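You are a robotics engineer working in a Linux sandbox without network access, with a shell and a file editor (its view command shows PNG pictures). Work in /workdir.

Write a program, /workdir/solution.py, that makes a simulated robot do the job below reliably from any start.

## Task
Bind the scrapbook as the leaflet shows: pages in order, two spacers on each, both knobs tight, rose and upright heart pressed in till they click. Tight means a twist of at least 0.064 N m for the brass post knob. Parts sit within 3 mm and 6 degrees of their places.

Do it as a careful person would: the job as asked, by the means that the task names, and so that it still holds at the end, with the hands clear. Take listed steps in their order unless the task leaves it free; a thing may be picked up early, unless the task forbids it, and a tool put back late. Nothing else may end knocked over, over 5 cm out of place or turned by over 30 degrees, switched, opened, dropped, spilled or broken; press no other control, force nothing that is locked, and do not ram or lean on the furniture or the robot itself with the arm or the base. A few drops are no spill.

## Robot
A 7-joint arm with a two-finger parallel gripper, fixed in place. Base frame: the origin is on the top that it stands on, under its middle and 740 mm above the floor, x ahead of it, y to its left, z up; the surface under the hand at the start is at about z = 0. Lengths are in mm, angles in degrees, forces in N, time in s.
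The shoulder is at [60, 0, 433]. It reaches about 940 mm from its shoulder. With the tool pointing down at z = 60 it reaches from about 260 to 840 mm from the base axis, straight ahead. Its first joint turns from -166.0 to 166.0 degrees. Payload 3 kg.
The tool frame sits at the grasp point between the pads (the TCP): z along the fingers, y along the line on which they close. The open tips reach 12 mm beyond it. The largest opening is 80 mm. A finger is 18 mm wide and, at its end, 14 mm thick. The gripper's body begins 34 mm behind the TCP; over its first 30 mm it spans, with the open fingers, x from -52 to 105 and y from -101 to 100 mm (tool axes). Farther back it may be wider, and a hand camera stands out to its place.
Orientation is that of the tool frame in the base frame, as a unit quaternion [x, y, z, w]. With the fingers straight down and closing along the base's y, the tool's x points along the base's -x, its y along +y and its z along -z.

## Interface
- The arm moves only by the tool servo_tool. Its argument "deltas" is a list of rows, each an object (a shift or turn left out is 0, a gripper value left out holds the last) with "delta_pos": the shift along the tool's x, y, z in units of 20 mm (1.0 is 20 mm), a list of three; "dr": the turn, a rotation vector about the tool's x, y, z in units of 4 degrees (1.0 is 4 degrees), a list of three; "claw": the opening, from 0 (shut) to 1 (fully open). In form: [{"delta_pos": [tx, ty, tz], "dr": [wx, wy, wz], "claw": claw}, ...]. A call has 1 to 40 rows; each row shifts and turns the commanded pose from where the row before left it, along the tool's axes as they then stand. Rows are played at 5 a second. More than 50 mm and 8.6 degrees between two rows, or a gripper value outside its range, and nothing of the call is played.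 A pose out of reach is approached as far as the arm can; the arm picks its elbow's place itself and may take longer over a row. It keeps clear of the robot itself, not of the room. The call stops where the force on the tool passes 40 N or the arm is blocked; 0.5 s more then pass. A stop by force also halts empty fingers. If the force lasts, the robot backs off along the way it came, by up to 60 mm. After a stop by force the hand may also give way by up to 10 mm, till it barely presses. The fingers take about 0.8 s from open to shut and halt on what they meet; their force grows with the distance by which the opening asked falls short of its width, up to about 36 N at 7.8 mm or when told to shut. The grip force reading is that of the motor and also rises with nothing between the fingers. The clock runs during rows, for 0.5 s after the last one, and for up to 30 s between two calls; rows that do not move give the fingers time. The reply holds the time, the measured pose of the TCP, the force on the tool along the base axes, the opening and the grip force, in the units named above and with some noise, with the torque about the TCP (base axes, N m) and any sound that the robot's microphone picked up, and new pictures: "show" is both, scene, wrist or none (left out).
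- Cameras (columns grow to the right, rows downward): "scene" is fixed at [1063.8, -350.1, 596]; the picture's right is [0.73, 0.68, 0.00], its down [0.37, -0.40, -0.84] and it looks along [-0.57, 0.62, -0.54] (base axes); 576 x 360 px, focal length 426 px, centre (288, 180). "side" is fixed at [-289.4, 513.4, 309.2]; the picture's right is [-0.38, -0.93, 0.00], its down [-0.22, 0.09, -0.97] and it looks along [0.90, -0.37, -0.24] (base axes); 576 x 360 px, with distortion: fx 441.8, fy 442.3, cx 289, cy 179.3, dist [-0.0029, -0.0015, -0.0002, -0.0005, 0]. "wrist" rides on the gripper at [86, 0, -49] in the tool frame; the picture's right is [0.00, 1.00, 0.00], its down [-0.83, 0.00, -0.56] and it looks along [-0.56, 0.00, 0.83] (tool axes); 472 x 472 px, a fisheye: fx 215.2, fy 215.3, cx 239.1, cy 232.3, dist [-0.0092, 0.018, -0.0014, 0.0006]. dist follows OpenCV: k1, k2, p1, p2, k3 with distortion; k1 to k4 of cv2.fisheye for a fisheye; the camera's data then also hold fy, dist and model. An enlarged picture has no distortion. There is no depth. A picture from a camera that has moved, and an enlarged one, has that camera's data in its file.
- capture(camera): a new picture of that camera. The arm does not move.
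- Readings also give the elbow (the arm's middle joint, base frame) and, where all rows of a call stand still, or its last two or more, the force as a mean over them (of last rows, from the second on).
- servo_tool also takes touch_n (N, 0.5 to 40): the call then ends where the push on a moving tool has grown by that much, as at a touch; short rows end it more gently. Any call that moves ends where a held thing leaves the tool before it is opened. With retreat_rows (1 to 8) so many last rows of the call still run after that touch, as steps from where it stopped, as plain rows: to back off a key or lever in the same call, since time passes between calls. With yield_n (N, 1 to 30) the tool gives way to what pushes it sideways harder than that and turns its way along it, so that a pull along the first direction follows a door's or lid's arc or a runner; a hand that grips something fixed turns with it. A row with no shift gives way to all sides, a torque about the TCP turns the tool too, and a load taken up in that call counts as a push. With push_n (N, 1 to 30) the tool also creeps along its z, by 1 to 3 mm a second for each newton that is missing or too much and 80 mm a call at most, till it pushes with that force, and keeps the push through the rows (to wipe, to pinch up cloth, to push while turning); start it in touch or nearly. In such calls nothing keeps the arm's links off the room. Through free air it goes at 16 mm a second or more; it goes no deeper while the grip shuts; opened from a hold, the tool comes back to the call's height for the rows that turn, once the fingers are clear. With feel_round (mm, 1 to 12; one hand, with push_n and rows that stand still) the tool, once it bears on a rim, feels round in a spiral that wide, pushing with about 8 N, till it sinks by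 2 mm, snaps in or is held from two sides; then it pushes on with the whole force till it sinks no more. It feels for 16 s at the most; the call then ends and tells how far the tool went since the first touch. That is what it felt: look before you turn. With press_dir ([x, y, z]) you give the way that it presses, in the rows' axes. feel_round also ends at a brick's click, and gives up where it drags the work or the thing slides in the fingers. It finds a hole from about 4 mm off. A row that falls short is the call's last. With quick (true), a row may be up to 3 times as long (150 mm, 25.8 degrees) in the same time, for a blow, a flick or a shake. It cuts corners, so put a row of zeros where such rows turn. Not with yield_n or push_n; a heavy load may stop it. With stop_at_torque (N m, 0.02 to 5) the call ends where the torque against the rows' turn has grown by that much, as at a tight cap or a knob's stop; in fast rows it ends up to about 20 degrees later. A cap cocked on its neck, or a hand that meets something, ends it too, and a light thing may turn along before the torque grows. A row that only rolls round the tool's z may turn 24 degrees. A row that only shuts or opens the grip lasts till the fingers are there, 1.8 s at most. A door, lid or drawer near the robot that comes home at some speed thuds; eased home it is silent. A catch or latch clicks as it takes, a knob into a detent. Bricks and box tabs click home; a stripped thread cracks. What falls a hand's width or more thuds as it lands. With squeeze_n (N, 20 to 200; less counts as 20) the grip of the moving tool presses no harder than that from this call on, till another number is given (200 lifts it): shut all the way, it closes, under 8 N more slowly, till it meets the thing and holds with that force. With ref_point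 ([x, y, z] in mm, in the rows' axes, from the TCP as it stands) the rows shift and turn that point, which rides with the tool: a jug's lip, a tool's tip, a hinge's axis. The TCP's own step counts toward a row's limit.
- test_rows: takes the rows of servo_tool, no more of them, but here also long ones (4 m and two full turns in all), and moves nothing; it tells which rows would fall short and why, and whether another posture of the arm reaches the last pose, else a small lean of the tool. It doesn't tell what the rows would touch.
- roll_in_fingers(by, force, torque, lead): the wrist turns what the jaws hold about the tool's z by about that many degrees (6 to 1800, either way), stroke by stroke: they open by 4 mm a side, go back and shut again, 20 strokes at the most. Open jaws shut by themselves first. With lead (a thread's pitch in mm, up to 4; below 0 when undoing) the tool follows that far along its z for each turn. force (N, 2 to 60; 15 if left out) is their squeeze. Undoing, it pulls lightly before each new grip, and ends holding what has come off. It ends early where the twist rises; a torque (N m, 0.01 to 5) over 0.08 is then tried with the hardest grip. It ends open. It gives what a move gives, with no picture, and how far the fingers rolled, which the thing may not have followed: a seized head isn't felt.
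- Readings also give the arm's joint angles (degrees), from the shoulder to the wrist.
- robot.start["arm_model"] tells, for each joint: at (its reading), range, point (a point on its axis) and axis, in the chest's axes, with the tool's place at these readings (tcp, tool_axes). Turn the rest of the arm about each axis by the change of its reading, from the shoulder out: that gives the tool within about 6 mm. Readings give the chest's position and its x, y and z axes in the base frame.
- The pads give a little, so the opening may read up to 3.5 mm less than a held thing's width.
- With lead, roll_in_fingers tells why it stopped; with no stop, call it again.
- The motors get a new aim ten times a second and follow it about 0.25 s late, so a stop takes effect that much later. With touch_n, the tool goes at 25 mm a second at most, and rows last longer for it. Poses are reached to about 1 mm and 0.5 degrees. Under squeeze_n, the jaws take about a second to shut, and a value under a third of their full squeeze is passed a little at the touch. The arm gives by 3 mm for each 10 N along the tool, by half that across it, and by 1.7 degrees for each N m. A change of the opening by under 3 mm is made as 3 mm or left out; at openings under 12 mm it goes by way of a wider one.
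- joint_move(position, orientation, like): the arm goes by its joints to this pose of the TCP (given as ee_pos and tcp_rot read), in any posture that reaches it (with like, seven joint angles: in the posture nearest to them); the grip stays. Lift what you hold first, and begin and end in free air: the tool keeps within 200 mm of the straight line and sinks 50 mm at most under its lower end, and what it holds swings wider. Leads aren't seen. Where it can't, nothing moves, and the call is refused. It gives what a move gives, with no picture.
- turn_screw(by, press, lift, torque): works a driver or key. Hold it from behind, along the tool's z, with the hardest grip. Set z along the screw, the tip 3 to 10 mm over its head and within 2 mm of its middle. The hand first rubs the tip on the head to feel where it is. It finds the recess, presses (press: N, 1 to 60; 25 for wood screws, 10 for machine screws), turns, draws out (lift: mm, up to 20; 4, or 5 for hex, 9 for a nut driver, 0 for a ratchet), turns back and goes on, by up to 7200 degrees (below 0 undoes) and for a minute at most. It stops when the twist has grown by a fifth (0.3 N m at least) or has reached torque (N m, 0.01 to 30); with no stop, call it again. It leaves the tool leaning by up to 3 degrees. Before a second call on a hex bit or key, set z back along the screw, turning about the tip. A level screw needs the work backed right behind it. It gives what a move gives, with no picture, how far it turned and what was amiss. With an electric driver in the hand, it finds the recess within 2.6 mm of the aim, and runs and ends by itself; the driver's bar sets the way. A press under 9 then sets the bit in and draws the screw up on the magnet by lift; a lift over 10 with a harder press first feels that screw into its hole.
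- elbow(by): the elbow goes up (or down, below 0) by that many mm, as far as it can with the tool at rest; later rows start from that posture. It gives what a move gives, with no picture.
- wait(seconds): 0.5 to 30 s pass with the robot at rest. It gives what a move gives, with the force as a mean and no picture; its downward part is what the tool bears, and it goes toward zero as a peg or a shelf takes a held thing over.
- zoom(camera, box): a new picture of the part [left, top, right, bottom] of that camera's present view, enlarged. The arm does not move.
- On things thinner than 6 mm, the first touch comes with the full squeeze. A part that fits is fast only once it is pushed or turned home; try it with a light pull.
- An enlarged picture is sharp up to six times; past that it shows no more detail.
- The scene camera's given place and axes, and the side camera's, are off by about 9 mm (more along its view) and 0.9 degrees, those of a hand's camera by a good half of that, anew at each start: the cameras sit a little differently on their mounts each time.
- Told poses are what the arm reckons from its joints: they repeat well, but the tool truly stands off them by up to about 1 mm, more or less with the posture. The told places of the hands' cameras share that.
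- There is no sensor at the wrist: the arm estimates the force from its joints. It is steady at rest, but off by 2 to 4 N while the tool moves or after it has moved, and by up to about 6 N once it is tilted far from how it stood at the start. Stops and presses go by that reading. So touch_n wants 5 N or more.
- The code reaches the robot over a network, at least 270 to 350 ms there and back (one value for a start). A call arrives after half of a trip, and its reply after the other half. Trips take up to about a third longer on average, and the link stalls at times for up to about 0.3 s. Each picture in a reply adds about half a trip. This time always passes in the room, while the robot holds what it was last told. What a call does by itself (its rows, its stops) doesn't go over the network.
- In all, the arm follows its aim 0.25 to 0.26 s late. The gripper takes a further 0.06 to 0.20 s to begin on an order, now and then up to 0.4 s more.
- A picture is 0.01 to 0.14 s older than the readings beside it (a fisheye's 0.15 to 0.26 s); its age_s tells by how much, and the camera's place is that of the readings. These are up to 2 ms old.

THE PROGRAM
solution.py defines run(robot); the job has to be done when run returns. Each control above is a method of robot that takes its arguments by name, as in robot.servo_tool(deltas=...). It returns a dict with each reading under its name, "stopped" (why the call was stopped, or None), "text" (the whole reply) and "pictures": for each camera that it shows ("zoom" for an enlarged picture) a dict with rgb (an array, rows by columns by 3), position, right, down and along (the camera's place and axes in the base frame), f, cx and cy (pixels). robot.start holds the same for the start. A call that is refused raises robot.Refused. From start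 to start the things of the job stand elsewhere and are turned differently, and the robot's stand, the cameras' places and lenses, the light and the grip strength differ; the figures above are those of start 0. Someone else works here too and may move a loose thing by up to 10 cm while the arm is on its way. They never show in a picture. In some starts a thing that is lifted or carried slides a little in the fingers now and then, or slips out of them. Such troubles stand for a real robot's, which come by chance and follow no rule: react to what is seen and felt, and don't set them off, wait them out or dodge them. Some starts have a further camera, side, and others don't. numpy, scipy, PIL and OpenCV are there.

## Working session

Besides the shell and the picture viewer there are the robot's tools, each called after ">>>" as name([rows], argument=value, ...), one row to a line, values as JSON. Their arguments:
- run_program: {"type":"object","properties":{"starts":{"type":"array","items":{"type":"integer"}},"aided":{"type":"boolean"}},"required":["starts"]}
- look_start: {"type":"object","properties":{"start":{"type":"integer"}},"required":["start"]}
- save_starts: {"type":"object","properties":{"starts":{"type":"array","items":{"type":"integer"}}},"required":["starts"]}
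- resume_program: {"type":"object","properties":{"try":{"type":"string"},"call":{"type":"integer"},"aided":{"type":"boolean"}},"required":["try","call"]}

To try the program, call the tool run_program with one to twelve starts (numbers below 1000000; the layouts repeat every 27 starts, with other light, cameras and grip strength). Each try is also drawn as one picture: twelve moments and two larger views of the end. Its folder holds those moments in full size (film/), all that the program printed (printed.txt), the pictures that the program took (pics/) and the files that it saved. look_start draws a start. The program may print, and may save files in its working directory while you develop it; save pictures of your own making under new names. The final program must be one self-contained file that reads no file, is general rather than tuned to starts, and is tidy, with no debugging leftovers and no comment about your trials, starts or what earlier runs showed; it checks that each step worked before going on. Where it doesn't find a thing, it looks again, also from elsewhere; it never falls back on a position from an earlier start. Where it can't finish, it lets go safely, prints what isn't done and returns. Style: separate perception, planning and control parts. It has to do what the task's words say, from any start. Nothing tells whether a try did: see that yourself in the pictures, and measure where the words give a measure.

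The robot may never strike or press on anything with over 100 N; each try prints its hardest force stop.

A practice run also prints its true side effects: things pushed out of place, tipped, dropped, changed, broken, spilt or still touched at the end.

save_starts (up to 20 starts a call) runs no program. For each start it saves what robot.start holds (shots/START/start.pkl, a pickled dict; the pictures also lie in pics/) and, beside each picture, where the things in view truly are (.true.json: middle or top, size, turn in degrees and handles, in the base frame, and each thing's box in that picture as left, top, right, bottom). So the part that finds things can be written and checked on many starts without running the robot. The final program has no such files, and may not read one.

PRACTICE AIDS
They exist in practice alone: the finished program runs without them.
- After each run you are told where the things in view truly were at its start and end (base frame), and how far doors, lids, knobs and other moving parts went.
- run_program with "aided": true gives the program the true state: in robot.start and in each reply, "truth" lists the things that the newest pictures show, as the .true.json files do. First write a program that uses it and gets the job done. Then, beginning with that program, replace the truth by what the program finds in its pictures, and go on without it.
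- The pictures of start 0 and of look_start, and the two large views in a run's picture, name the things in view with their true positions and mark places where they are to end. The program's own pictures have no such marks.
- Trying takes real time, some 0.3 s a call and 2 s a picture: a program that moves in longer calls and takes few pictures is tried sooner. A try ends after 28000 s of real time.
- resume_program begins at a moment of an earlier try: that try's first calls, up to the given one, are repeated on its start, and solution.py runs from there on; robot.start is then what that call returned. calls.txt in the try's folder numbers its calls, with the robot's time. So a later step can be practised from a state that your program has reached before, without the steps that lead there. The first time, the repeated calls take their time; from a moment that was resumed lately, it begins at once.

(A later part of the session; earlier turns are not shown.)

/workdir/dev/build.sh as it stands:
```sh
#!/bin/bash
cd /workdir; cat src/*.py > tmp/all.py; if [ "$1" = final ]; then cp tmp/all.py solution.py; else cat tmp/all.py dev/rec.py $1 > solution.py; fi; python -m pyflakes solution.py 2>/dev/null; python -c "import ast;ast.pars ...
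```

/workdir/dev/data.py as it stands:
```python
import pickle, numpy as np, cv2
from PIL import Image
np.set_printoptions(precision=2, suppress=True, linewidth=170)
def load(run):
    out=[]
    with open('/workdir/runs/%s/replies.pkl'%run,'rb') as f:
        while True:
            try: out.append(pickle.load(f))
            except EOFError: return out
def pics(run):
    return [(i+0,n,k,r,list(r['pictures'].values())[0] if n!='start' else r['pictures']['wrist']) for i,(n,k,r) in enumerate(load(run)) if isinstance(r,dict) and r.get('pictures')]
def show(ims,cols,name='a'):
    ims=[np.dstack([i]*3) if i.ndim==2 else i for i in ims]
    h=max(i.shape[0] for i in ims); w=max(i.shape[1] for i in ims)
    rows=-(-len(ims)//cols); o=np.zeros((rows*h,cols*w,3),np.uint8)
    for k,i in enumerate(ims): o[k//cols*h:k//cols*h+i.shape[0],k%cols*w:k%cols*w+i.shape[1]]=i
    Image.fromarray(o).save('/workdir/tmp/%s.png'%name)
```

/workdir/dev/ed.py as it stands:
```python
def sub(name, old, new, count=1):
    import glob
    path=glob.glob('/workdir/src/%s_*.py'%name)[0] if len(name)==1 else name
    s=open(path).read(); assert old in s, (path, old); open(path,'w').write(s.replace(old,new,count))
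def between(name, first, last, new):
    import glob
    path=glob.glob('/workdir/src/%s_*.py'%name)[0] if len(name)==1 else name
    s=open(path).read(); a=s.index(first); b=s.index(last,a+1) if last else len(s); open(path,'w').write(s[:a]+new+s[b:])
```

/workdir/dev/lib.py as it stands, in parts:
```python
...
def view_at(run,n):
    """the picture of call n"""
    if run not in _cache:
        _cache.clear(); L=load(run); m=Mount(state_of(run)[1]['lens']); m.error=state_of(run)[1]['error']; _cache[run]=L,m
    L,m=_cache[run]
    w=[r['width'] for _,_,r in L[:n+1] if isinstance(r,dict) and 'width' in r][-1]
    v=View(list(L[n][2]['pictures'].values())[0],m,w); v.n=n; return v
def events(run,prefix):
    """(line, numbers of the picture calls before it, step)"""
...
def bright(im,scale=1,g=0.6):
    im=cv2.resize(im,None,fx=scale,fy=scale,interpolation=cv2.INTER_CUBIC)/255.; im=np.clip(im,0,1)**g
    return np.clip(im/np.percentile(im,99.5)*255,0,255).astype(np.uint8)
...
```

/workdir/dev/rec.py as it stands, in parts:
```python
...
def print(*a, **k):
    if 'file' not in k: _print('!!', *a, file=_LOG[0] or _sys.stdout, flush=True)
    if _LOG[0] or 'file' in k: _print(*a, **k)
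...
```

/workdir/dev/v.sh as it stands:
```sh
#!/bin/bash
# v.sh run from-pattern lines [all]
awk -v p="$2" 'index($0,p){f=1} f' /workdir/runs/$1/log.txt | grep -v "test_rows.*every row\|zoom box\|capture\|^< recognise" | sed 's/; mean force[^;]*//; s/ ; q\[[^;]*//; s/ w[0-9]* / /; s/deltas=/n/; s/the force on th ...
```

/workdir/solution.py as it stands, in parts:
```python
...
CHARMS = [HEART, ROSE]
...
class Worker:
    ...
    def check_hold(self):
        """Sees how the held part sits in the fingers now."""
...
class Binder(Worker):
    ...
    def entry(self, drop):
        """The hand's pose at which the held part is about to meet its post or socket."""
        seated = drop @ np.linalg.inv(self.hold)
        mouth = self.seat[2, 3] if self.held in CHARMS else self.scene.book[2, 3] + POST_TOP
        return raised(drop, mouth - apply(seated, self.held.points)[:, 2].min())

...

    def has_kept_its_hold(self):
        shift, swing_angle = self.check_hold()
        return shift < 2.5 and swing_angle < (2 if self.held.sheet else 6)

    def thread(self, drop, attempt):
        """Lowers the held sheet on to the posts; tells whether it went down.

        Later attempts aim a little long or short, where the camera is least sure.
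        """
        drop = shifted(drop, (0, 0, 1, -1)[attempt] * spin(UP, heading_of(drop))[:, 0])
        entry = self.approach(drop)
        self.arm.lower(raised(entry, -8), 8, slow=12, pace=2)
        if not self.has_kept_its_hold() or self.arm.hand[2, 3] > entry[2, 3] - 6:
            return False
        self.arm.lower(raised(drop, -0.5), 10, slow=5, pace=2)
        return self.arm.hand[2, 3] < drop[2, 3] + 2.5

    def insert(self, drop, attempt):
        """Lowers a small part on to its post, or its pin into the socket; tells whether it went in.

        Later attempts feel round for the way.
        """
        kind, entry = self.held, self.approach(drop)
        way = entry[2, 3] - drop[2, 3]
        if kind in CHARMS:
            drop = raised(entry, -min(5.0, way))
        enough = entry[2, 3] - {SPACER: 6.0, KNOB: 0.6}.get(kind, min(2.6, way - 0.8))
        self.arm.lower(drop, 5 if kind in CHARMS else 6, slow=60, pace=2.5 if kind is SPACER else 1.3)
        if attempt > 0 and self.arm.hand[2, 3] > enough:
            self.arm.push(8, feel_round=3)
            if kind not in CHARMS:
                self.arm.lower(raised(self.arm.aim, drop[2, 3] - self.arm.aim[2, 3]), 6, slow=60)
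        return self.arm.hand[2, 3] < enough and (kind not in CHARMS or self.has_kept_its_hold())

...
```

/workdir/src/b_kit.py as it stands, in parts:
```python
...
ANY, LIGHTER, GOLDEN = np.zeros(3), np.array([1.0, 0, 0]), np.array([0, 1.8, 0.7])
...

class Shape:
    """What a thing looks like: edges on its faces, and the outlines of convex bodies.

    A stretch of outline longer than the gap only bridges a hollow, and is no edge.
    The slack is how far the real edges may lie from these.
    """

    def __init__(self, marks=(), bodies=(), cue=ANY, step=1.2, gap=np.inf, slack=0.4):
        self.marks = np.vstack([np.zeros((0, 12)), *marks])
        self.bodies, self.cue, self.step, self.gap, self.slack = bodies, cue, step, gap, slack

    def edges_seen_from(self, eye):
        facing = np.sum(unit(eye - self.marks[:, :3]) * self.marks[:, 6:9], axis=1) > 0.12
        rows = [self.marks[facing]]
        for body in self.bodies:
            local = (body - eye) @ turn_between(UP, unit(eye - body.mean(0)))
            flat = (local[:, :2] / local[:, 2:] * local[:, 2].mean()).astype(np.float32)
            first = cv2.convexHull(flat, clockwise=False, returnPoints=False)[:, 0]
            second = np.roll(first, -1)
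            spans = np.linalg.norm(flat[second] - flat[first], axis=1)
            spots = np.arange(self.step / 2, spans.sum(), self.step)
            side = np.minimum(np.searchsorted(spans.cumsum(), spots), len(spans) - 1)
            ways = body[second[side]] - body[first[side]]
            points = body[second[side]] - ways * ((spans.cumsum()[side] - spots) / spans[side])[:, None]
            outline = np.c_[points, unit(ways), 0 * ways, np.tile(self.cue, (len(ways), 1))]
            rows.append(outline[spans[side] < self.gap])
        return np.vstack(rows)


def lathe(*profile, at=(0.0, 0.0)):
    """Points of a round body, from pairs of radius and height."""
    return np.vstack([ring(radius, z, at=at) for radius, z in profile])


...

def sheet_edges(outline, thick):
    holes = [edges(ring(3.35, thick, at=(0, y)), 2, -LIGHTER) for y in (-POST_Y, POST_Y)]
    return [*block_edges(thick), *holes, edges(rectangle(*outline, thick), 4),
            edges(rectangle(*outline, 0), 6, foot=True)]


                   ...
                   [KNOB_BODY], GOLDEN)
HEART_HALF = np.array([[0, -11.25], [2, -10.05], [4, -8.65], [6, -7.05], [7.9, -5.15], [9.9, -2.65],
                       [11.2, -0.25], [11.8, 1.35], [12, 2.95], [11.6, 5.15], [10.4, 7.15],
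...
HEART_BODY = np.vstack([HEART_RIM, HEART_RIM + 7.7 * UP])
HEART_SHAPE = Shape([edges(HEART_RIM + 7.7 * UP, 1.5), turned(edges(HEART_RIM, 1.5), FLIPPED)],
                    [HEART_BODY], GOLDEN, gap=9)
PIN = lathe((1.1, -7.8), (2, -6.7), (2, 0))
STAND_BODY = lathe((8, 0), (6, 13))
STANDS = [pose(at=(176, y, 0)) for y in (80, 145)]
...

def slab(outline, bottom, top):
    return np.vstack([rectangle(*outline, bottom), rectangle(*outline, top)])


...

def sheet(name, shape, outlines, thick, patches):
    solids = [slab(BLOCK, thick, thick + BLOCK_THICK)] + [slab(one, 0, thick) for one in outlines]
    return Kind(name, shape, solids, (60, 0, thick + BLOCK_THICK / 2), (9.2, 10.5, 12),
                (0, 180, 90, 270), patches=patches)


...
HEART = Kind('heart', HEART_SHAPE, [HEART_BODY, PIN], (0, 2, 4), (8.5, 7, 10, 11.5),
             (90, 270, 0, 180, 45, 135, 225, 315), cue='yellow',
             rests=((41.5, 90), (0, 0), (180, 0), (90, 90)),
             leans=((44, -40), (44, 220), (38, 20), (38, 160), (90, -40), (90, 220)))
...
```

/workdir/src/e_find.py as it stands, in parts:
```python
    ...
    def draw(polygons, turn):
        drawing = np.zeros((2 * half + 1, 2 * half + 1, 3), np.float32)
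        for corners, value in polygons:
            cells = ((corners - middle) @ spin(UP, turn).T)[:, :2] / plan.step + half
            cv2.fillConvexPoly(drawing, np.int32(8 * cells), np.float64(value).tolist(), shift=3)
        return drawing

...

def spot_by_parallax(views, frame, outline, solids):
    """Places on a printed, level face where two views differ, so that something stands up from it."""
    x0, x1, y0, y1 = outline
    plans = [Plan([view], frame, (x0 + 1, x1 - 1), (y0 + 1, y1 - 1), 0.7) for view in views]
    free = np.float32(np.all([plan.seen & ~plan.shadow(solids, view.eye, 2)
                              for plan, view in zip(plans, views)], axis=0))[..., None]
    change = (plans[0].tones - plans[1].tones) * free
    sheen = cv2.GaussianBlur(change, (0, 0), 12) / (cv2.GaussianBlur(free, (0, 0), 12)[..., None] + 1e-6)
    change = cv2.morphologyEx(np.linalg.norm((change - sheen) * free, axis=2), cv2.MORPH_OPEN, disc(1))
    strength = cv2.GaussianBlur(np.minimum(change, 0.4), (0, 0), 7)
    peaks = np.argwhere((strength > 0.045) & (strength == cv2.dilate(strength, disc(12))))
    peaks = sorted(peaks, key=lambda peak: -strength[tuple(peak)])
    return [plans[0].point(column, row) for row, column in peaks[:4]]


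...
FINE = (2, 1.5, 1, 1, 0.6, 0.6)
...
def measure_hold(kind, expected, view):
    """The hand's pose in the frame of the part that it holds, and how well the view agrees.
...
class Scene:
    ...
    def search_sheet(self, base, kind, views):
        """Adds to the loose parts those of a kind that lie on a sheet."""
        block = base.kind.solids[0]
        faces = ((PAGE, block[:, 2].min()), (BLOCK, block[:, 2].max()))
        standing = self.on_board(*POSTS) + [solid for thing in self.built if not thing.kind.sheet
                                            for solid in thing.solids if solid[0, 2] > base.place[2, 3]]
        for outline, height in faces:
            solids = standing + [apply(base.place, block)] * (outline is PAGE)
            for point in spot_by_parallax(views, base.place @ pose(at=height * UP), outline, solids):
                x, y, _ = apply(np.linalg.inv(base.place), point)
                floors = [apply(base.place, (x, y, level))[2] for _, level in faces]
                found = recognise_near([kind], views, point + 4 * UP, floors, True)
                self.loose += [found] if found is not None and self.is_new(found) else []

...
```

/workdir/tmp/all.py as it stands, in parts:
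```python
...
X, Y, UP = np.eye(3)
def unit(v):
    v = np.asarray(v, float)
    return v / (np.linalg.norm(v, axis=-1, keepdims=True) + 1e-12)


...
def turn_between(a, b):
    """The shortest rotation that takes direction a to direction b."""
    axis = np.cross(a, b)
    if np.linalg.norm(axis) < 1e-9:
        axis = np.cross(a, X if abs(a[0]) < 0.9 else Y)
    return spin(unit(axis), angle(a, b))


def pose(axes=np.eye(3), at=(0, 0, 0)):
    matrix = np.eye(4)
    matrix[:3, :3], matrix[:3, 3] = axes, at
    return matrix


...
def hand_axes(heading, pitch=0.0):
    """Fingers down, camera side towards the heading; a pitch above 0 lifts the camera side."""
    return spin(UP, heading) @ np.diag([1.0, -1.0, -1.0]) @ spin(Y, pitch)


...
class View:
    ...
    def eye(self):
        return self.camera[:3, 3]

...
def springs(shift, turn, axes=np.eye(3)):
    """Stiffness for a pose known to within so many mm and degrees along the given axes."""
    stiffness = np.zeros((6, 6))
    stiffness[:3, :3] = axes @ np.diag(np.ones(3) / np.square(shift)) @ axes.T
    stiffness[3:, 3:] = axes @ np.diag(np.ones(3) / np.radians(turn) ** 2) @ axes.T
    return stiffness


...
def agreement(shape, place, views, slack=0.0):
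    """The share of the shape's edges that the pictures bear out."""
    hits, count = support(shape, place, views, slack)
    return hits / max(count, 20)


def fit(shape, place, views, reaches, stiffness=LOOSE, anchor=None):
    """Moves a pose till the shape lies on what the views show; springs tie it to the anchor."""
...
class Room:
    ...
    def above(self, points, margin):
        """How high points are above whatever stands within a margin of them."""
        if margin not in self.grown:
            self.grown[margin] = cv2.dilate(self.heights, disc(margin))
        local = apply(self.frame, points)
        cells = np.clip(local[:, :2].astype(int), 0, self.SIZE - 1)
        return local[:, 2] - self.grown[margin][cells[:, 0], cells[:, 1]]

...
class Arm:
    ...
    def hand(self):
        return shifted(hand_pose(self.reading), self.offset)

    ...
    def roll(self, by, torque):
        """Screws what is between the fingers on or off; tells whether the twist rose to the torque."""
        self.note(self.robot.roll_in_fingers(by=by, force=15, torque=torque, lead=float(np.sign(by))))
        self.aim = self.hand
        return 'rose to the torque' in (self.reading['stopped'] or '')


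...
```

View /workdir/tmp/a.png

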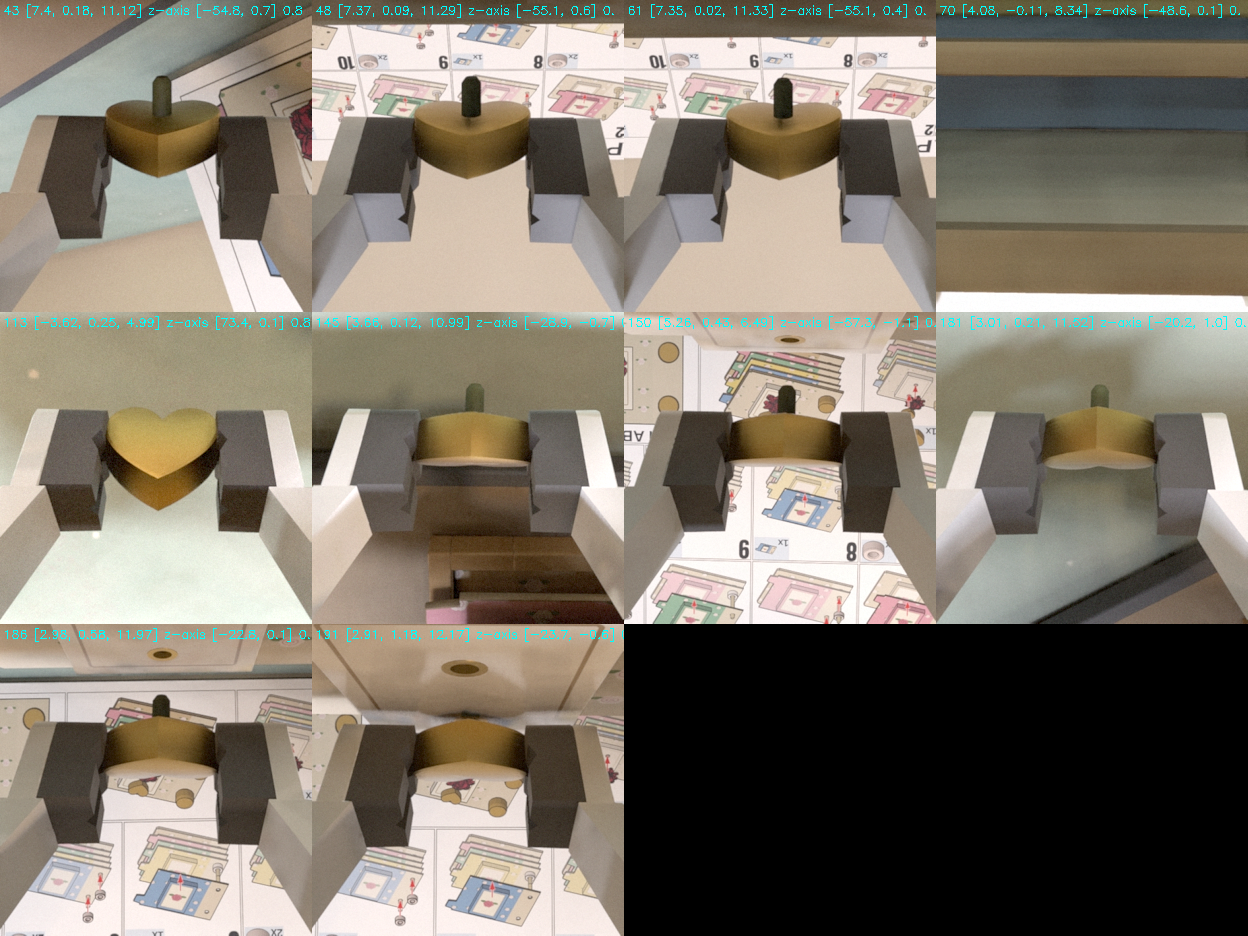

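```bash
cd /workdir && cat > dev/p8.py <<'E'
from ed import *
between('b','class Shape:','def lathe(','''class Shape:
    """What a thing looks like: edges on its faces, and the outlines of convex bodies.

    A stretch of outline longer than the gap only bridges a hollow, and is no edge.
    The slack is how far the real edges may lie from these. A pin is a body under the
    plane z = 0, where the rest of the thing hides it from above.
    """

    def __init__(self, marks=(), bodies=(), cue=ANY, step=1.2, gap=np.inf, slack=0.4, pin=None):
        self.marks = np.vstack([np.zeros((0, 12)), *marks])
        self.bodies, self.cue, self.step = bodies, cue, step
        self.gap, self.slack, self.pin = gap, slack, pin

    def edges_seen_from(self, eye):
        facing = np.sum(unit(eye - self.marks[:, :3]) * self.marks[:, 6:9], axis=1) > 0.12
        rows = [self.marks[facing]]
        rows += [outline(body, eye, self.step, self.cue, self.gap) for body in self.bodies]
        if self.pin is not None:
            pin = outline(self.pin, eye, self.step / 2, ANY, self.gap)
            crossing = pin[:, :2] - (eye[:2] - pin[:, :2]) * pin[:, 2:3] / max(eye[2], 1e-3)
            rows.append(pin[(np.linalg.norm(crossing, axis=1) > 12.5) & (pin[:, 2] < -0.5)])
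        return np.vstack(rows)


''')
sub('b','class Shape:','''def outline(body, eye, step, cue, gap):
    """Edge rows round a convex body, as an eye sees it."""
    local = (body - eye) @ turn_between(UP, unit(eye - body.mean(0)))
    flat = (local[:, :2] / local[:, 2:] * local[:, 2].mean()).astype(np.float32)
    first = cv2.convexHull(flat, clockwise=False, returnPoints=False)[:, 0]
    second = np.roll(first, -1)
    spans = np.linalg.norm(flat[second] - flat[first], axis=1)
    spots = np.arange(step / 2, spans.sum(), step)
    side = np.minimum(np.searchsorted(spans.cumsum(), spots), len(spans) - 1)
    ways = body[second[side]] - body[first[side]]
    points = body[second[side]] - ways * ((spans.cumsum()[side] - spots) / spans[side])[:, None]
    return np.c_[points, unit(ways), 0 * ways, np.tile(cue, (len(ways), 1))][spans[side] < gap]


class Shape:''')
sub('b','''                    [HEART_BODY], GOLDEN, gap=9)
PIN = lathe((1.1, -7.8), (2, -6.7), (2, 0))
''','''                    [HEART_BODY], GOLDEN, gap=9, pin=PIN)
''')
sub('b','HEART_HALF = np','PIN = lathe((1.1, -7.8), (2, -6.7), (2, 0))\nHEART_HALF = np')
E
python dev/p8.py; sed -i 's/def sheet_edges(outline, thick):/def sheet_edges(extent, thick):/; s/edges(rectangle(\*outline, thick), 4),$/edges(rectangle(*extent, thick), 4),/; s/edges(rectangle(\*outline, 0), 6, foot=True)/edges(rectangle(*extent, 0), 6, foot=True)/; s/def slab(outline, bottom, top)/def slab(extent, bottom, top)/; s/rectangle(\*outline, bottom), rectangle(\*outline, top)/rectangle(*extent, bottom), rectangle(*extent, top)/; s/def sheet(name, shape, outlines,/def sheet(name, shape, extents,/; s/for one in outlines\]/for one in extents]/' src/b_kit.py; sed -i 's/def spot_by_parallax(views, frame, outline, solids)/def spot_by_parallax(views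, frame, extent, solids)/; s/x0, x1, y0, y1 = outline/x0, x1, y0, y1 = extent/; s/for outline, height in faces/for extent, height in faces/; s/(outline is PAGE)/(extent is PAGE)/; s/height \* UP), outline, solids/height * UP), extent, solids/' src/e_find.py; grep -n "outline" src/*.py | cut -c1-140
cat > dev/s5.py <<'E'
from lib import *
ims=[]
for run in ('015_start0','017_start0'):
  for l,P,st in events(run,'< measure_hold'):
    if st!='heart': continue
    v=view_at(run,P[-1])
    # expected pose with lobes known: heart's y axis lies in the tool's x-z plane, lobes away from the camera or towards it
    m=re.match(r'< measure_hold part at (\[.*?\]) z-axis (\[.*?\]) ([\d.]+) \(expected part at (\[.*?\]) z-axis (\[.*?\])\)',l)
    a,za,s,b,zb=map(eval,m.groups())
    best=None
    for h in (90,270):
      for flip in (0,1):
        R=hand_axes(h,zb[0] if not flip else 180-zb[0]).T
        p=v.hand@pose(R,b); ex=np.linalg.inv(p)@v.hand
        k=fit(HEART.shape,p,[v],(2.5,*FINE),springs((0.3,1,2),(4,6,4),v.hand[:3,:3]),p)
        sc=agreement(HEART.shape,k,[v])
        if best is None or sc>best[0]: best=(sc,ex,k)
    hold,sc=measure_hold(HEART,best[1],v); q=np.linalg.inv(hold)
    print(run,P[-1],'old',a,za,s,'exp',b,zb,'kept %.2f'%best[0],'new',q[:3,3].round(2),np.degrees(np.arcsin(q[:2,2])).round(1),round(sc,2))
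    if P[-1] in (43,48,145,150,181,186) or run[2]=='5' and len(ims)<5: ims.append(draw(v,HEART.shape,v.hand@q,im=bright(v.lens['rgb'],1,0.7))[60:330,90:390])
show(ims[:12],4)
E
python dev/s5.py
```

```text
src/b_kit.py:49:def outline(body, eye, step, cue, gap):
src/b_kit.py:64:    """What a thing looks like: edges on its faces, and the outlines of convex bodies.
src/b_kit.py:66:    A stretch of outline longer than the gap only bridges a hollow, and is no edge.
src/b_kit.py:79:        rows += [outline(body, eye, self.step, self.cue, self.gap) for body in self.bodies]
src/b_kit.py:81:            pin = outline(self.pin, eye, self.step / 2, ANY, self.gap)
src/c_view.py:86:    def red_outline(self):
src/c_view.py:87:        """Pixels on the outline of whatever is deep red."""
src/c_view.py:91:        outlines = cv2.findContours(mask, cv2.RETR_EXTERNAL, cv2.CHAIN_APPROX_SIMPLE)[0]
src/c_view.py:92:        return np.vstack([np.zeros((0, 2))] + [one[:, 0] + 0.5 for one in outlines
src/d_fit.py:49:    seen = flat(view.rays(view.red_outline)) @ ways[:, :2].T
015_start0 43 old [4.33, 0.29, 11.43] [-54.3, -0.8] 0.79 exp [4.39, -0.0, 12.03] [-55.0, 0.1] kept 0.83 new [ 4.3   0.23 11.43] [-54.4  -0.7] 0.83
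015_start0 78 old [3.99, 0.03, 10.37] [-31.1, 0.6] 0.9 exp [4.01, -0.01, 10.86] [-31.1, 0.2] kept 0.92 new [ 3.96  0.16 10.38] [-31.    0.5] 0.92
015_start0 109 old [3.43, 0.14, 11.13] [-19.7, 0.7] 0.82 exp [3.43, 0.0, 11.48] [-20.0, 0.0] kept 0.83 new [ 3.44  0.19 11.14] [-19.7   0.7] 0.83
015_start0 114 old [1.46, 0.21, 12.96] [-22.7, 0.2] 0.77 exp [3.43, 0.14, 11.13] [-19.7, 0.7] kept 0.77 new [ 3.38  0.15 11.23] [-20.1   0.4] 0.77
015_start0 120 old [1.43, 0.16, 13.0] [-22.8, 0.3] 0.77 exp [1.46, 0.21, 12.96] [-22.7, 0.2] kept 0.82 new [ 1.41  0.11 12.98] [-22.6   0.4] 0.82
015_start0 126 old [1.43, 0.74, 12.99] [-22.8, -0.7] 0.79 exp [1.43, 0.16, 13.0] [-22.8, 0.3] kept 0.76 new [ 1.37  0.05 13.04] [-22.9   0.4] 0.76
015_start0 134 old [1.43, 0.56, 12.96] [-22.5, -0.4] 0.78 exp [1.43, 0.74, 12.99] [-22.8, -0.7] kept 0.77 new [ 1.38  0.11 13.03] [-22.7   0.3] 0.77
015_start0 140 old [1.43, 0.96, 13.05] [-23.1, -1.1] 0.78 exp [1.43, 0.56, 12.96] [-22.5, -0.4] kept 0.76 new [ 1.37  0.06 12.97] [-22.4   0.5] 0.76
015_start0 145 old [1.41, 1.17, 13.04] [-22.9, -1.5] 0.77 exp [1.43, 0.96, 13.05] [-23.1, -1.1] kept 0.80 new [ 1.39  0.16 12.98] [-22.5   0.2] 0.8
015_start0 151 old [1.41, 0.94, 13.04] [-22.9, -1.1] 0.78 exp [1.41, 1.17, 13.04] [-22.9, -1.5] kept 0.78 new [ 1.37  0.13 13.1 ] [-23.2   0.4] 0.78
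015_start0 159 old [1.4, 1.19, 13.06] [-23.0, -1.5] 0.75 exp [1.41, 0.94, 13.04] [-22.9, -1.1] kept 0.79 new [ 1.37  0.14 13.  ] [-22.6   0.3] 0.79
015_start0 195 old [2.92, 0.13, 12.44] [-29.3, -0.2] 0.77 exp [2.9, 0.01, 11.54] [-25.1, -0.2] kept 0.86 new [ 2.88  0.11 12.07] [-27.2  -0.4] 0.86
015_start0 200 old [2.93, -0.66, 12.04] [-27.8, 0.5] 0.75 exp [2.92, 0.13, 12.44] [-29.3, -0.2] kept 0.79 new [ 2.86  0.15 12.04] [-27.7   0.1] 0.79
015_start0 206 old [2.92, -1.12, 12.21] [-28.2, 0.9] 0.78 exp [2.93, -0.66, 12.04] [-27.8, 0.5] kept 0.70 new [ 2.91  0.15 12.1 ] [-27.7  -0. ] 0.7
017_start0 43 old [7.4, 0.18, 11.12] [-54.8, 0.7] 0.84 exp [7.44, -0.0, 10.89] [-54.8, 0.1] kept 0.86 new [ 7.36  0.15 11.13] [-54.9   0.8] 0.86
017_start0 48 old [7.37, 0.09, 11.29] [-55.1, 0.6] 0.83 exp [7.4, 0.18, 11.12] [-54.8, 0.7] kept 0.85 new [ 7.33  0.1  11.3 ] [-55.2   0.6] 0.85
017_start0 61 old [7.35, 0.02, 11.33] [-55.1, 0.4] 0.83 exp [7.37, 0.09, 11.29] [-55.1, 0.6] kept 0.84 new [ 7.31  0.07 11.33] [-55.1   0.3] 0.84
017_start0 70 old [4.08, -0.11, 8.34] [-48.6, 0.1] 0.38 exp [7.35, 0.02, 11.33] [-55.1, 0.4] kept 0.31 new [ 9.45 -0.04  6.79] [-35.8  -0.1] 0.45
017_start0 113 old [-3.62, 0.25, 4.99] [73.4, 0.1] 0.81 exp [-3.53, 0.0, 5.09] [73.1, -0.1] kept 0.81 new [-3.63  0.23  4.99] [73.4  0.2] 0.81
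017_start0 145 old [3.66, 0.12, 10.99] [-28.9, -0.7] 0.76 exp [3.68, -0.01, 10.86] [-25.2, -0.0] kept 0.86 new [ 3.63  0.25 10.68] [-27.2  -0.8] 0.86
017_start0 150 old [5.26, 0.43, 6.49] [-57.3, -1.1] 0.55 exp [3.66, 0.12, 10.99] [-28.9, -0.7] kept 0.78 new [ 3.6   0.29 10.7 ] [-27.8  -0.3] 0.78
017_start0 181 old [3.01, 0.21, 11.52] [-20.2, 1.0] 0.75 exp [3.1, 0.02, 11.84] [-20.1, -0.1] kept 0.79 new [ 2.98  0.23 11.52] [-20.2   0.8] 0.79
017_start0 186 old [2.98, 0.58, 11.97] [-22.8, 0.1] 0.72 exp [3.01, 0.21, 11.52] [-20.2, 1.0] kept 0.69 new [ 2.93  0.33 11.88] [-22.3   0.5] 0.69
017_start0 191 old [2.91, 1.18, 12.17] [-23.7, -0.6] 0.76 exp [2.98, 0.58, 11.97] [-22.8, 0.1] kept 0.61 new [-0.82 -0.   14.5 ] [-22.7   0.6] 0.73
```

View /workdir/tmp/a.png

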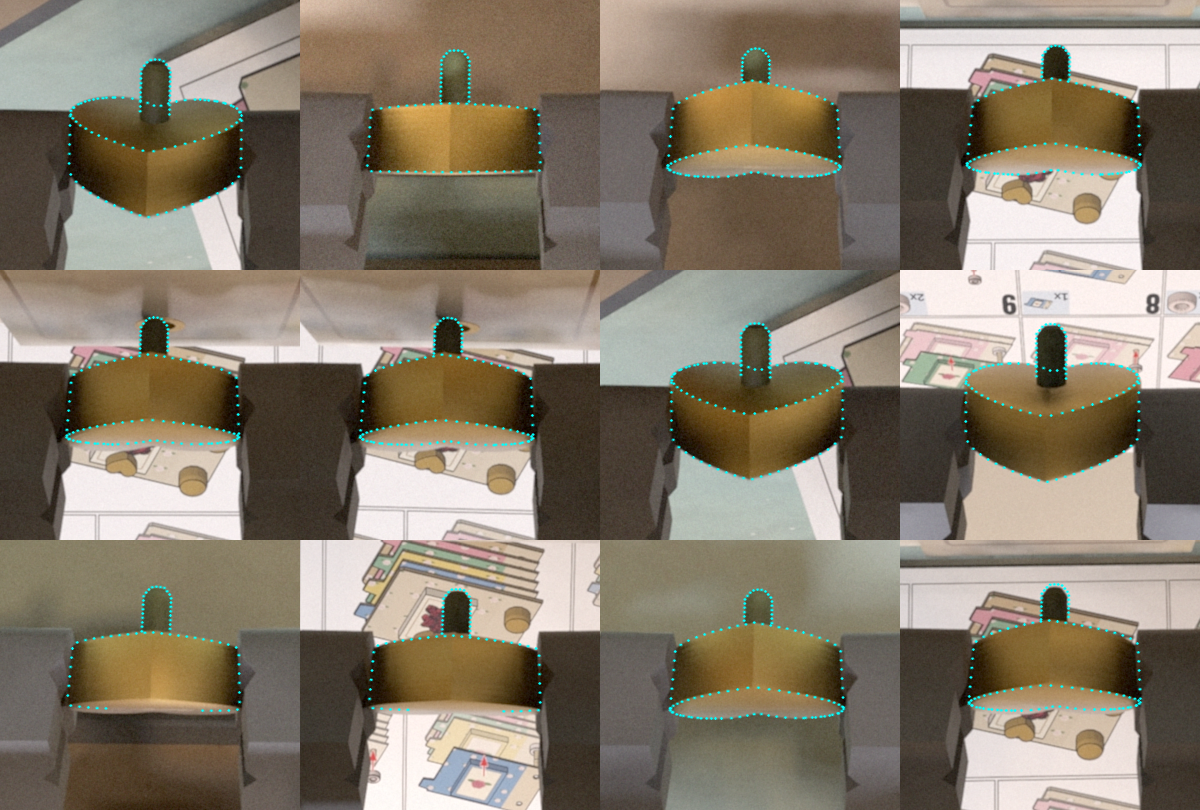

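```bash
cd /workdir && python - <<'E'
import sys; sys.path.insert(0,'dev')
from ed import *
between('h','    def has_kept_its_hold(self):','    def thread(','')
sub('h','''        if not self.has_kept_its_hold() or self.arm.hand[2, 3] > entry[2, 3] - 6:
''','''        shift, swing_angle = self.check_hold()
        if shift > 2.5 or swing_angle > 2 or self.arm.hand[2, 3] > entry[2, 3] - 6:
''')
sub('h',' and (kind not in CHARMS or self.has_kept_its_hold())','')
E
dev/build.sh && python -c "
import runpy; runpy.run_path('solution.py')"
```

```text
2057 solution.py
```

>>> run_program(starts=[1,2,3,9])

```text
start 1: the program ran to its end; ended at 604 s after 352 calls; force stops 0; side effects: none; picture: runs/018_start1/film.png
truly, at the start (base frame, mm): pink album page middle [264.0, 261.0, 16.0], turned 0.0 degrees; pearl spacer middle [543.0, 10.0, 4.0], turned -55.0 degrees; pearl spacer middle [396.0, 79.0, 15.0], turned -155.0 degrees; green album page middle [811.0, 118.0, 16.0], turned -174.0 degrees; pearl spacer middle [378.0, 325.0, 15.0], turned -153.0 degrees; pearl spacer middle [373.0, 282.0, 15.0], turned 177.0 degrees; yellow album page middle [264.0, 133.0, 16.0], turned 0.0 degrees; pearl spacer middle [425.0, 247.0, 15.0], turned 57.0 degrees; pearl spacer middle [376.0, 251.0, 15.0], turned -26.0 degrees; blue album page middle [829.0, 294.0, 16.0], turned -73.0 degrees; pearl spacer middle [299.0, 342.0, 7.0], turned 3.0 degrees; pearl spacer middle [354.0, 181.0, 15.0], turned -9.0 degrees; front cover middle [532.0, 266.0, 17.0], turned -177.0 degrees; brass post knob middle [632.0, 49.0, 12.0], turned 59.0 degrees; brass post knob middle [635.0, 145.0, 19.0], turned -86.0 degrees; red paper rose middle [649.0, 225.0,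 28.0], turned 0.0 degrees
truly, at the end (base frame, mm): pink album page middle [527.0, 144.0, 28.0], turned 0.0 degrees; pearl spacer middle [543.0, 10.0, 4.0], turned -55.0 degrees; pearl spacer middle [473.0, 117.0, 30.0], turned -157.0 degrees; green album page middle [756.0, -32.0, 5.0], turned -180.0 degrees; pearl spacer middle [472.0, 172.0, 30.0], turned 164.0 degrees; pearl spacer middle [373.0, 282.0, 15.0], turned 177.0 degrees; yellow album page middle [264.0, 133.0, 16.0], turned 0.0 degrees; pearl spacer middle [425.0, 247.0, 15.0], turned 57.0 degrees; pearl spacer middle [376.0, 251.0, 15.0], turned -26.0 degrees; blue album page middle [829.0, 294.0, 16.0], turned -73.0 degrees; pearl spacer middle [299.0, 342.0, 7.0], turned 3.0 degrees; pearl spacer middle [354.0, 181.0, 15.0], turned -9.0 degrees; front cover middle [532.0, 266.0, 17.0], turned -177.0 degrees; brass post knob middle [632.0, 49.0, 12.0], turned 59.0 degrees; brass post knob middle [635.0, 145.0, 19.0], turned -86.0 degrees; red paper rose middle [649.0, 225.0, 28.0], turned 0.0 degrees
green page: the green page was not lifted
green page: a green page is not where it was
green page: a green page is not where it was
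green page: a green page is not where it was
green page: a green page is not where it was
green page: a green page is not where it was
green page: a green page is not where it was
green page: a green page is not where it was
Stopped: too many tries. Not done: green page, upper spacer on the green page, lower spacer on the green page, yellow page, upper spacer on the yellow page, lower spacer on the yellow page, blue page, upper spacer on the blue page, lower spacer on the blue page, front cover, upper knob, lower knob, heart, rose.

start 2: the program ran to its end; ended at 1239 s after 708 calls; force stops 0; side effects: none; picture: runs/018_start2/film.png
truly, at the start (base frame, mm): pink album page middle [845.0, 308.0, 16.0], turned -124.0 degrees; pearl spacer middle [407.0, 190.0, 8.0], turned 167.0 degrees; pearl spacer middle [451.0, 272.0, 4.0], turned 46.0 degrees; green album page middle [319.0, 21.0, 16.0], turned -21.0 degrees; pearl spacer middle [638.0, 256.0, 15.0], turned -135.0 degrees; pearl spacer middle [605.0, 223.0, 15.0], turned -135.0 degrees; yellow album page middle [685.0, 356.0, 16.0], turned -135.0 degrees; pearl spacer middle [673.0, 220.0, 15.0], turned -135.0 degrees; pearl spacer middle [733.0, 213.0, 15.0], turned 160.0 degrees; blue album page middle [389.0, -193.0, 16.0], turned 75.0 degrees; pearl spacer middle [696.0, 161.0, 15.0], turned -85.0 degrees; pearl spacer middle [750.0, 151.0, 15.0], turned -29.0 degrees; front cover middle [602.0, 77.0, 17.0], turned -135.0 degrees; brass post knob middle [398.0, 118.0, 19.0], turned -92.0 degrees; brass post knob middle [433.0, 65.0, 19.0], turned -135.0 degrees; red paper rose middle [479.0, 18.0, 28.0], turned -135.0 degrees
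truly, at the end (base frame, mm): pink album page middle [508.0, 162.0, 28.0], turned -135.0 degrees; pearl spacer middle [528.0, 220.0, 61.0], turned 125.0 degrees; pearl spacer middle [567.0, 180.0, 61.0], turned 24.0 degrees; green album page middle [508.0, 162.0, 39.0], turned -135.0 degrees; pearl spacer middle [527.0, 220.0, 50.0], turned -137.0 degrees; pearl spacer middle [567.0, 180.0, 50.0], turned -140.0 degrees; yellow album page middle [508.0, 162.0, 49.0], turned -135.0 degrees; pearl spacer middle [566.0, 181.0, 40.0], turned -137.0 degrees; pearl spacer middle [527.0, 220.0, 40.0], turned 162.0 degrees; blue album page middle [509.0, 163.0, 60.0], turned -135.0 degrees; pearl spacer middle [527.0, 220.0, 29.0], turned -70.0 degrees; pearl spacer middle [567.0, 180.0, 29.0], turned 46.0 degrees; front cover middle [513.0, 167.0, 71.0], turned -136.0 degrees; brass post knob middle [527.0, 220.0, 77.0], turned -154.0 degrees; brass post knob middle [567.0, 180.0, 77.0], turned -121.0 degrees; red paper rose middle [496.0, 167.0, 81.0], turned -119.0 degrees
The scrapbook is bound.

start 3: the program ran to its end; ended at 1389 s after 759 calls; force stops 0; side effects: none; picture: runs/018_start3/film.png
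truly, at the start (base frame, mm): pink album page middle [314.0, 211.0, 16.0], turned 0.0 degrees; pearl spacer middle [437.0, -26.0, 4.0], turned -176.0 degrees; pearl spacer middle [671.0, -81.0, 4.0], turned -180.0 degrees; green album page middle [842.0, 0.0, 15.0], turned -141.0 degrees; pearl spacer middle [427.0, 273.0, 15.0], turned -143.0 degrees; pearl spacer middle [428.0, 165.0, 15.0], turned 148.0 degrees; yellow album page middle [296.0, 97.0, 16.0], turned -172.0 degrees; pearl spacer middle [276.0, 289.0, 4.0], turned -119.0 degrees; pearl spacer middle [391.0, 304.0, 7.0], turned 6.0 degrees; blue album page middle [869.0, 221.0, 16.0], turned -142.0 degrees; pearl spacer middle [463.0, 182.0, 15.0], turned 111.0 degrees; pearl spacer middle [483.0, 286.0, 8.0], turned 50.0 degrees; front cover middle [570.0, 221.0, 17.0], turned 0.0 degrees; brass post knob middle [681.0, 31.0, 19.0], turned 59.0 degrees; brass post knob middle [698.0, 110.0, 19.0], turned 0.0 degrees; red paper rose middle [677.0, 180.0, 22.0], turned 96.0 degrees
truly, at the end (base frame, mm): pink album page middle [576.0, 95.0, 28.0], turned 0.0 degrees; pearl spacer middle [522.0, 67.0, 50.0], turned -159.0 degrees; pearl spacer middle [523.0, 122.0, 61.0], turned -165.0 degrees; green album page middle [577.0, 94.0, 39.0], turned -1.0 degrees; pearl spacer middle [522.0, 67.0, 29.0], turned -162.0 degrees; pearl spacer middle [523.0, 122.0, 50.0], turned 143.0 degrees; yellow album page middle [577.0, 95.0, 49.0], turned 0.0 degrees; pearl spacer middle [523.0, 66.0, 61.0], turned -158.0 degrees; blue album page middle [577.0, 94.0, 60.0], turned 0.0 degrees; pearl spacer middle [523.0, 67.0, 40.0], turned 93.0 degrees; pearl spacer middle [523.0, 123.0, 40.0], turned 42.0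 degrees; front cover middle [570.0, 94.0, 71.0], turned -1.0 degrees; brass post knob middle [522.0, 123.0, 77.0], turned 74.0 degrees; brass post knob middle [522.0, 67.0, 77.0], turned -44.0 degrees; red paper rose middle [582.0, 83.0, 81.0], turned 47.0 degrees; heart charm middle [583.0, 114.0, 77.0], turned -1.0 degrees
upper spacer on the yellow page: the fingers did not close on the spacer
rose: a move fell short
The scrapbook is bound.

start 9: the program ran to its end; ended at 1689 s after 958 calls; force stops 0; side effects: none; picture: runs/018_start9/film.png
truly, at the start (base frame, mm): pink album page middle [214.0, 261.0, 16.0], turned 0.0 degrees; pearl spacer middle [366.0, -7.0, 4.0], turned -111.0 degrees; pearl spacer middle [483.0, 5.0, 4.0], turned 176.0 degrees; green album page middle [743.0, 66.0, 16.0], turned -114.0 degrees; pearl spacer middle [373.0, 230.0, 15.0], turned -100.0 degrees; pearl spacer middle [379.0, 177.0, 15.0], turned -113.0 degrees; yellow album page middle [214.0, 133.0, 16.0], turned 0.0 degrees; pearl spacer middle [264.0, 342.0, 7.0], turned -13.0 degrees; pearl spacer middle [365.0, 143.0, 15.0], turned -146.0 degrees; blue album page middle [744.0, 288.0, 16.0], turned 89.0 degrees; pearl spacer middle [345.0, 263.0, 15.0], turned -125.0 degrees; pearl spacer middle [322.0, 301.0, 15.0], turned -115.0 degrees; front cover middle [470.0, 271.0, 17.0], turned 0.0 degrees; brass post knob middle [822.0, 225.0, 11.0], turned 65.0 degrees; brass post knob middle [598.0, 160.0, 19.0], turned 0.0 degrees; red paper rose middle [609.0, 214.0, 22.0], turned -62.0 degrees
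truly, at the end (base frame, mm): pink album page middle [476.0, 145.0, 28.0], turned 0.0 degrees; pearl spacer middle [422.0, 172.0, 61.0], turned -81.0 degrees; pearl spacer middle [422.0, 117.0, 61.0], turned -175.0 degrees; green album page middle [476.0, 145.0, 39.0], turned 0.0 degrees; pearl spacer middle [422.0, 117.0, 40.0], turned -126.0 degrees; pearl spacer middle [422.0, 173.0, 29.0], turned -112.0 degrees; yellow album page middle [476.0, 144.0, 49.0], turned 0.0 degrees; pearl spacer middle [422.0, 117.0, 50.0], turned -99.0 degrees; pearl spacer middle [422.0, 173.0, 50.0], turned -148.0 degrees; blue album page middle [476.0, 145.0, 60.0], turned 0.0 degrees; pearl spacer middle [422.0, 172.0, 40.0], turned -137.0 degrees; pearl spacer middle [422.0, 117.0, 29.0], turned -161.0 degrees; front cover middle [470.0, 143.0, 71.0], turned -1.0 degrees; brass post knob middle [422.0, 173.0, 77.0], turned 11.0 degrees; brass post knob middle [422.0, 117.0, 77.0], turned 4.0 degrees; red paper rose middle [482.0, 131.0, 81.0], turned -71.0 degrees
upper spacer on the pink page: a spacer is not where it was
upper knob: no way was found to take the knob
upper knob: no way was found to take the knob
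upper knob: no way was found to take the knob
upper knob: no way was found to take the knob
upper knob: no way was found to take the knob
upper knob: no way was found to take the knob
The scrapbook is bound.
```

```bash
cd /workdir; W=200 dev/v.sh 018_start1 "======== green page" 44
```

```text
> do ======== green page (call 136)
< is_there True green page [864.2, 125.0, 10.2] t0.3 y-173.6 [0.77, 0.85] 
< choose_pick cost 2.2 [-69.0, -0.0, 15.6] [0.0, -0.0] grasp [795.7, 117.2, 25.9] h-174 p0 tw177 drop [540.3, 145.4, 48.7] h0 p0 tw343 
  #153 go n5 t239.3 ; [795.8, 116.6, 62.7] ; F[0.9, -1.7, 0.8] ; w45.7; stopped in row 5: the held thing left the tool; the commanded pose is now the measured one
!! green page: the green page was not lifted
> recover 
> survey 
< take_stock leaflet [48.1, 216.1, -10.6] t0.3 y0.1 green page [802, 117, 17] t0; yellow page [270, 133, 18] t0; blue page [830, 289, 17] t0; front cover [520, 265, 19] t0; rose [647, 225, 29] 2.6; sp
< find_on_seat [-1.4, -1.2, 1.0] t0.8 y0.2 0.51 
< is_there True green page [861.5, 125.2, 10.2] t0.3 y-172.4 [0.78, 0.89] 
< choose_pick cost 1.1 [-69.0, -0.0, 15.6] [0.0, -0.0] grasp [793.1, 116.1, 25.8] h-172 p0 tw179 drop [740.5, -31.3, 15.3] h-180 p0 tw183 (1.4s)
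< measure_hold [-69.1, 0.58, 14.76] [0.7, -0.1] 0.80 (expected [-69.21, 0.04, 14.93] [0.3, 0.2]) turn 0.4 
> put_down 
< is_there True green page [472.2, 144.6, 22.9] t0.4 y0.2 [0.78, 0.78] 
!! green page: a green page is not where it was
> recover 
> survey 
< take_stock leaflet [48.6, 215.8, -10.9] t0.1 y-0.0 green page [749, -32, 6] t1; yellow page [270, 133, 18] t0; blue page [830, 289, 16] t0; front cover [520, 265, 19] t1; spacer [354, 180, 17] 2.0; 
< find_on_seat [-0.8, -0.9, -2.4] t3.9 y0.3 0.51 
< is_there True green page [471.9, 145.0, 22.1] t0.2 y0.2 [0.72, 0.79] 
!! green page: a green page is not where it was
> recover 
> survey 
< take_stock leaflet [48.1, 216.1, -10.6] t0.2 y0.0 green page [749, -32, 6] t1; yellow page [270, 132, 18] t0; blue page [830, 288, 17] t0; front cover [520, 265, 19] t0; rose [647, 225, 29] 2.5; spa
< find_on_seat [-0.8, -0.8, -2.5] t3.9 y0.3 0.50 
< is_there True green page [472.1, 145.3, 24.3] t3.2 y0.1 [0.68, 0.66] 
!! green page: a green page is not where it was
> recover 
> survey 
< take_stock leaflet [48.3, 215.9, -10.9] t0.1 y-0.0 green page [749, -33, 6] t2; yellow page [270, 133, 18] t0; blue page [830, 288, 17] t0; front cover [520, 265, 18] t0; spacer [354, 180, 17] 2.0; 
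< find_on_seat [-0.9, -1.3, -1.7] t3.0 y0.4 0.48 
< is_there True green page [472.0, 144.8, 22.7] t0.3 y0.2 [0.83, 0.78] 
!! green page: a green page is not where it was
> recover 
> survey 
< take_stock leaflet [48.0, 216.2, -10.6] t0.3 y0.1 green page [749, -32, 6] t1; yellow page [270, 133, 18] t0; blue page [830, 289, 17] t0; front cover [520, 265, 19] t0; rose [649, 225, 29] 2.6; spa
< find_on_seat [-0.8, -0.8, -2.3] t3.9 y0.3 0.51 
< is_there True green page [472.3, 145.5, 24.3] t3.3 y0.0 [0.68, 0.65] 
!! green page: a green page is not where it was
> recover 
> survey 
< take_stock leaflet [48.4, 216.0, -10.9] t0.1 y-0.1 green page [750, -33, 6] t2; yellow page [270, 133, 17] t0; blue page [830, 288, 16] t0; front cover [520, 265, 19] t0; spacer [354, 180, 17] 2.1; 
< find_on_seat [-1.0, -1.0, -1.8] t3.2 y0.4 0.48 
< is_there True green page [472.0, 144.6, 23.0] t0.3 y0.2 [0.8, 0.77] 
```

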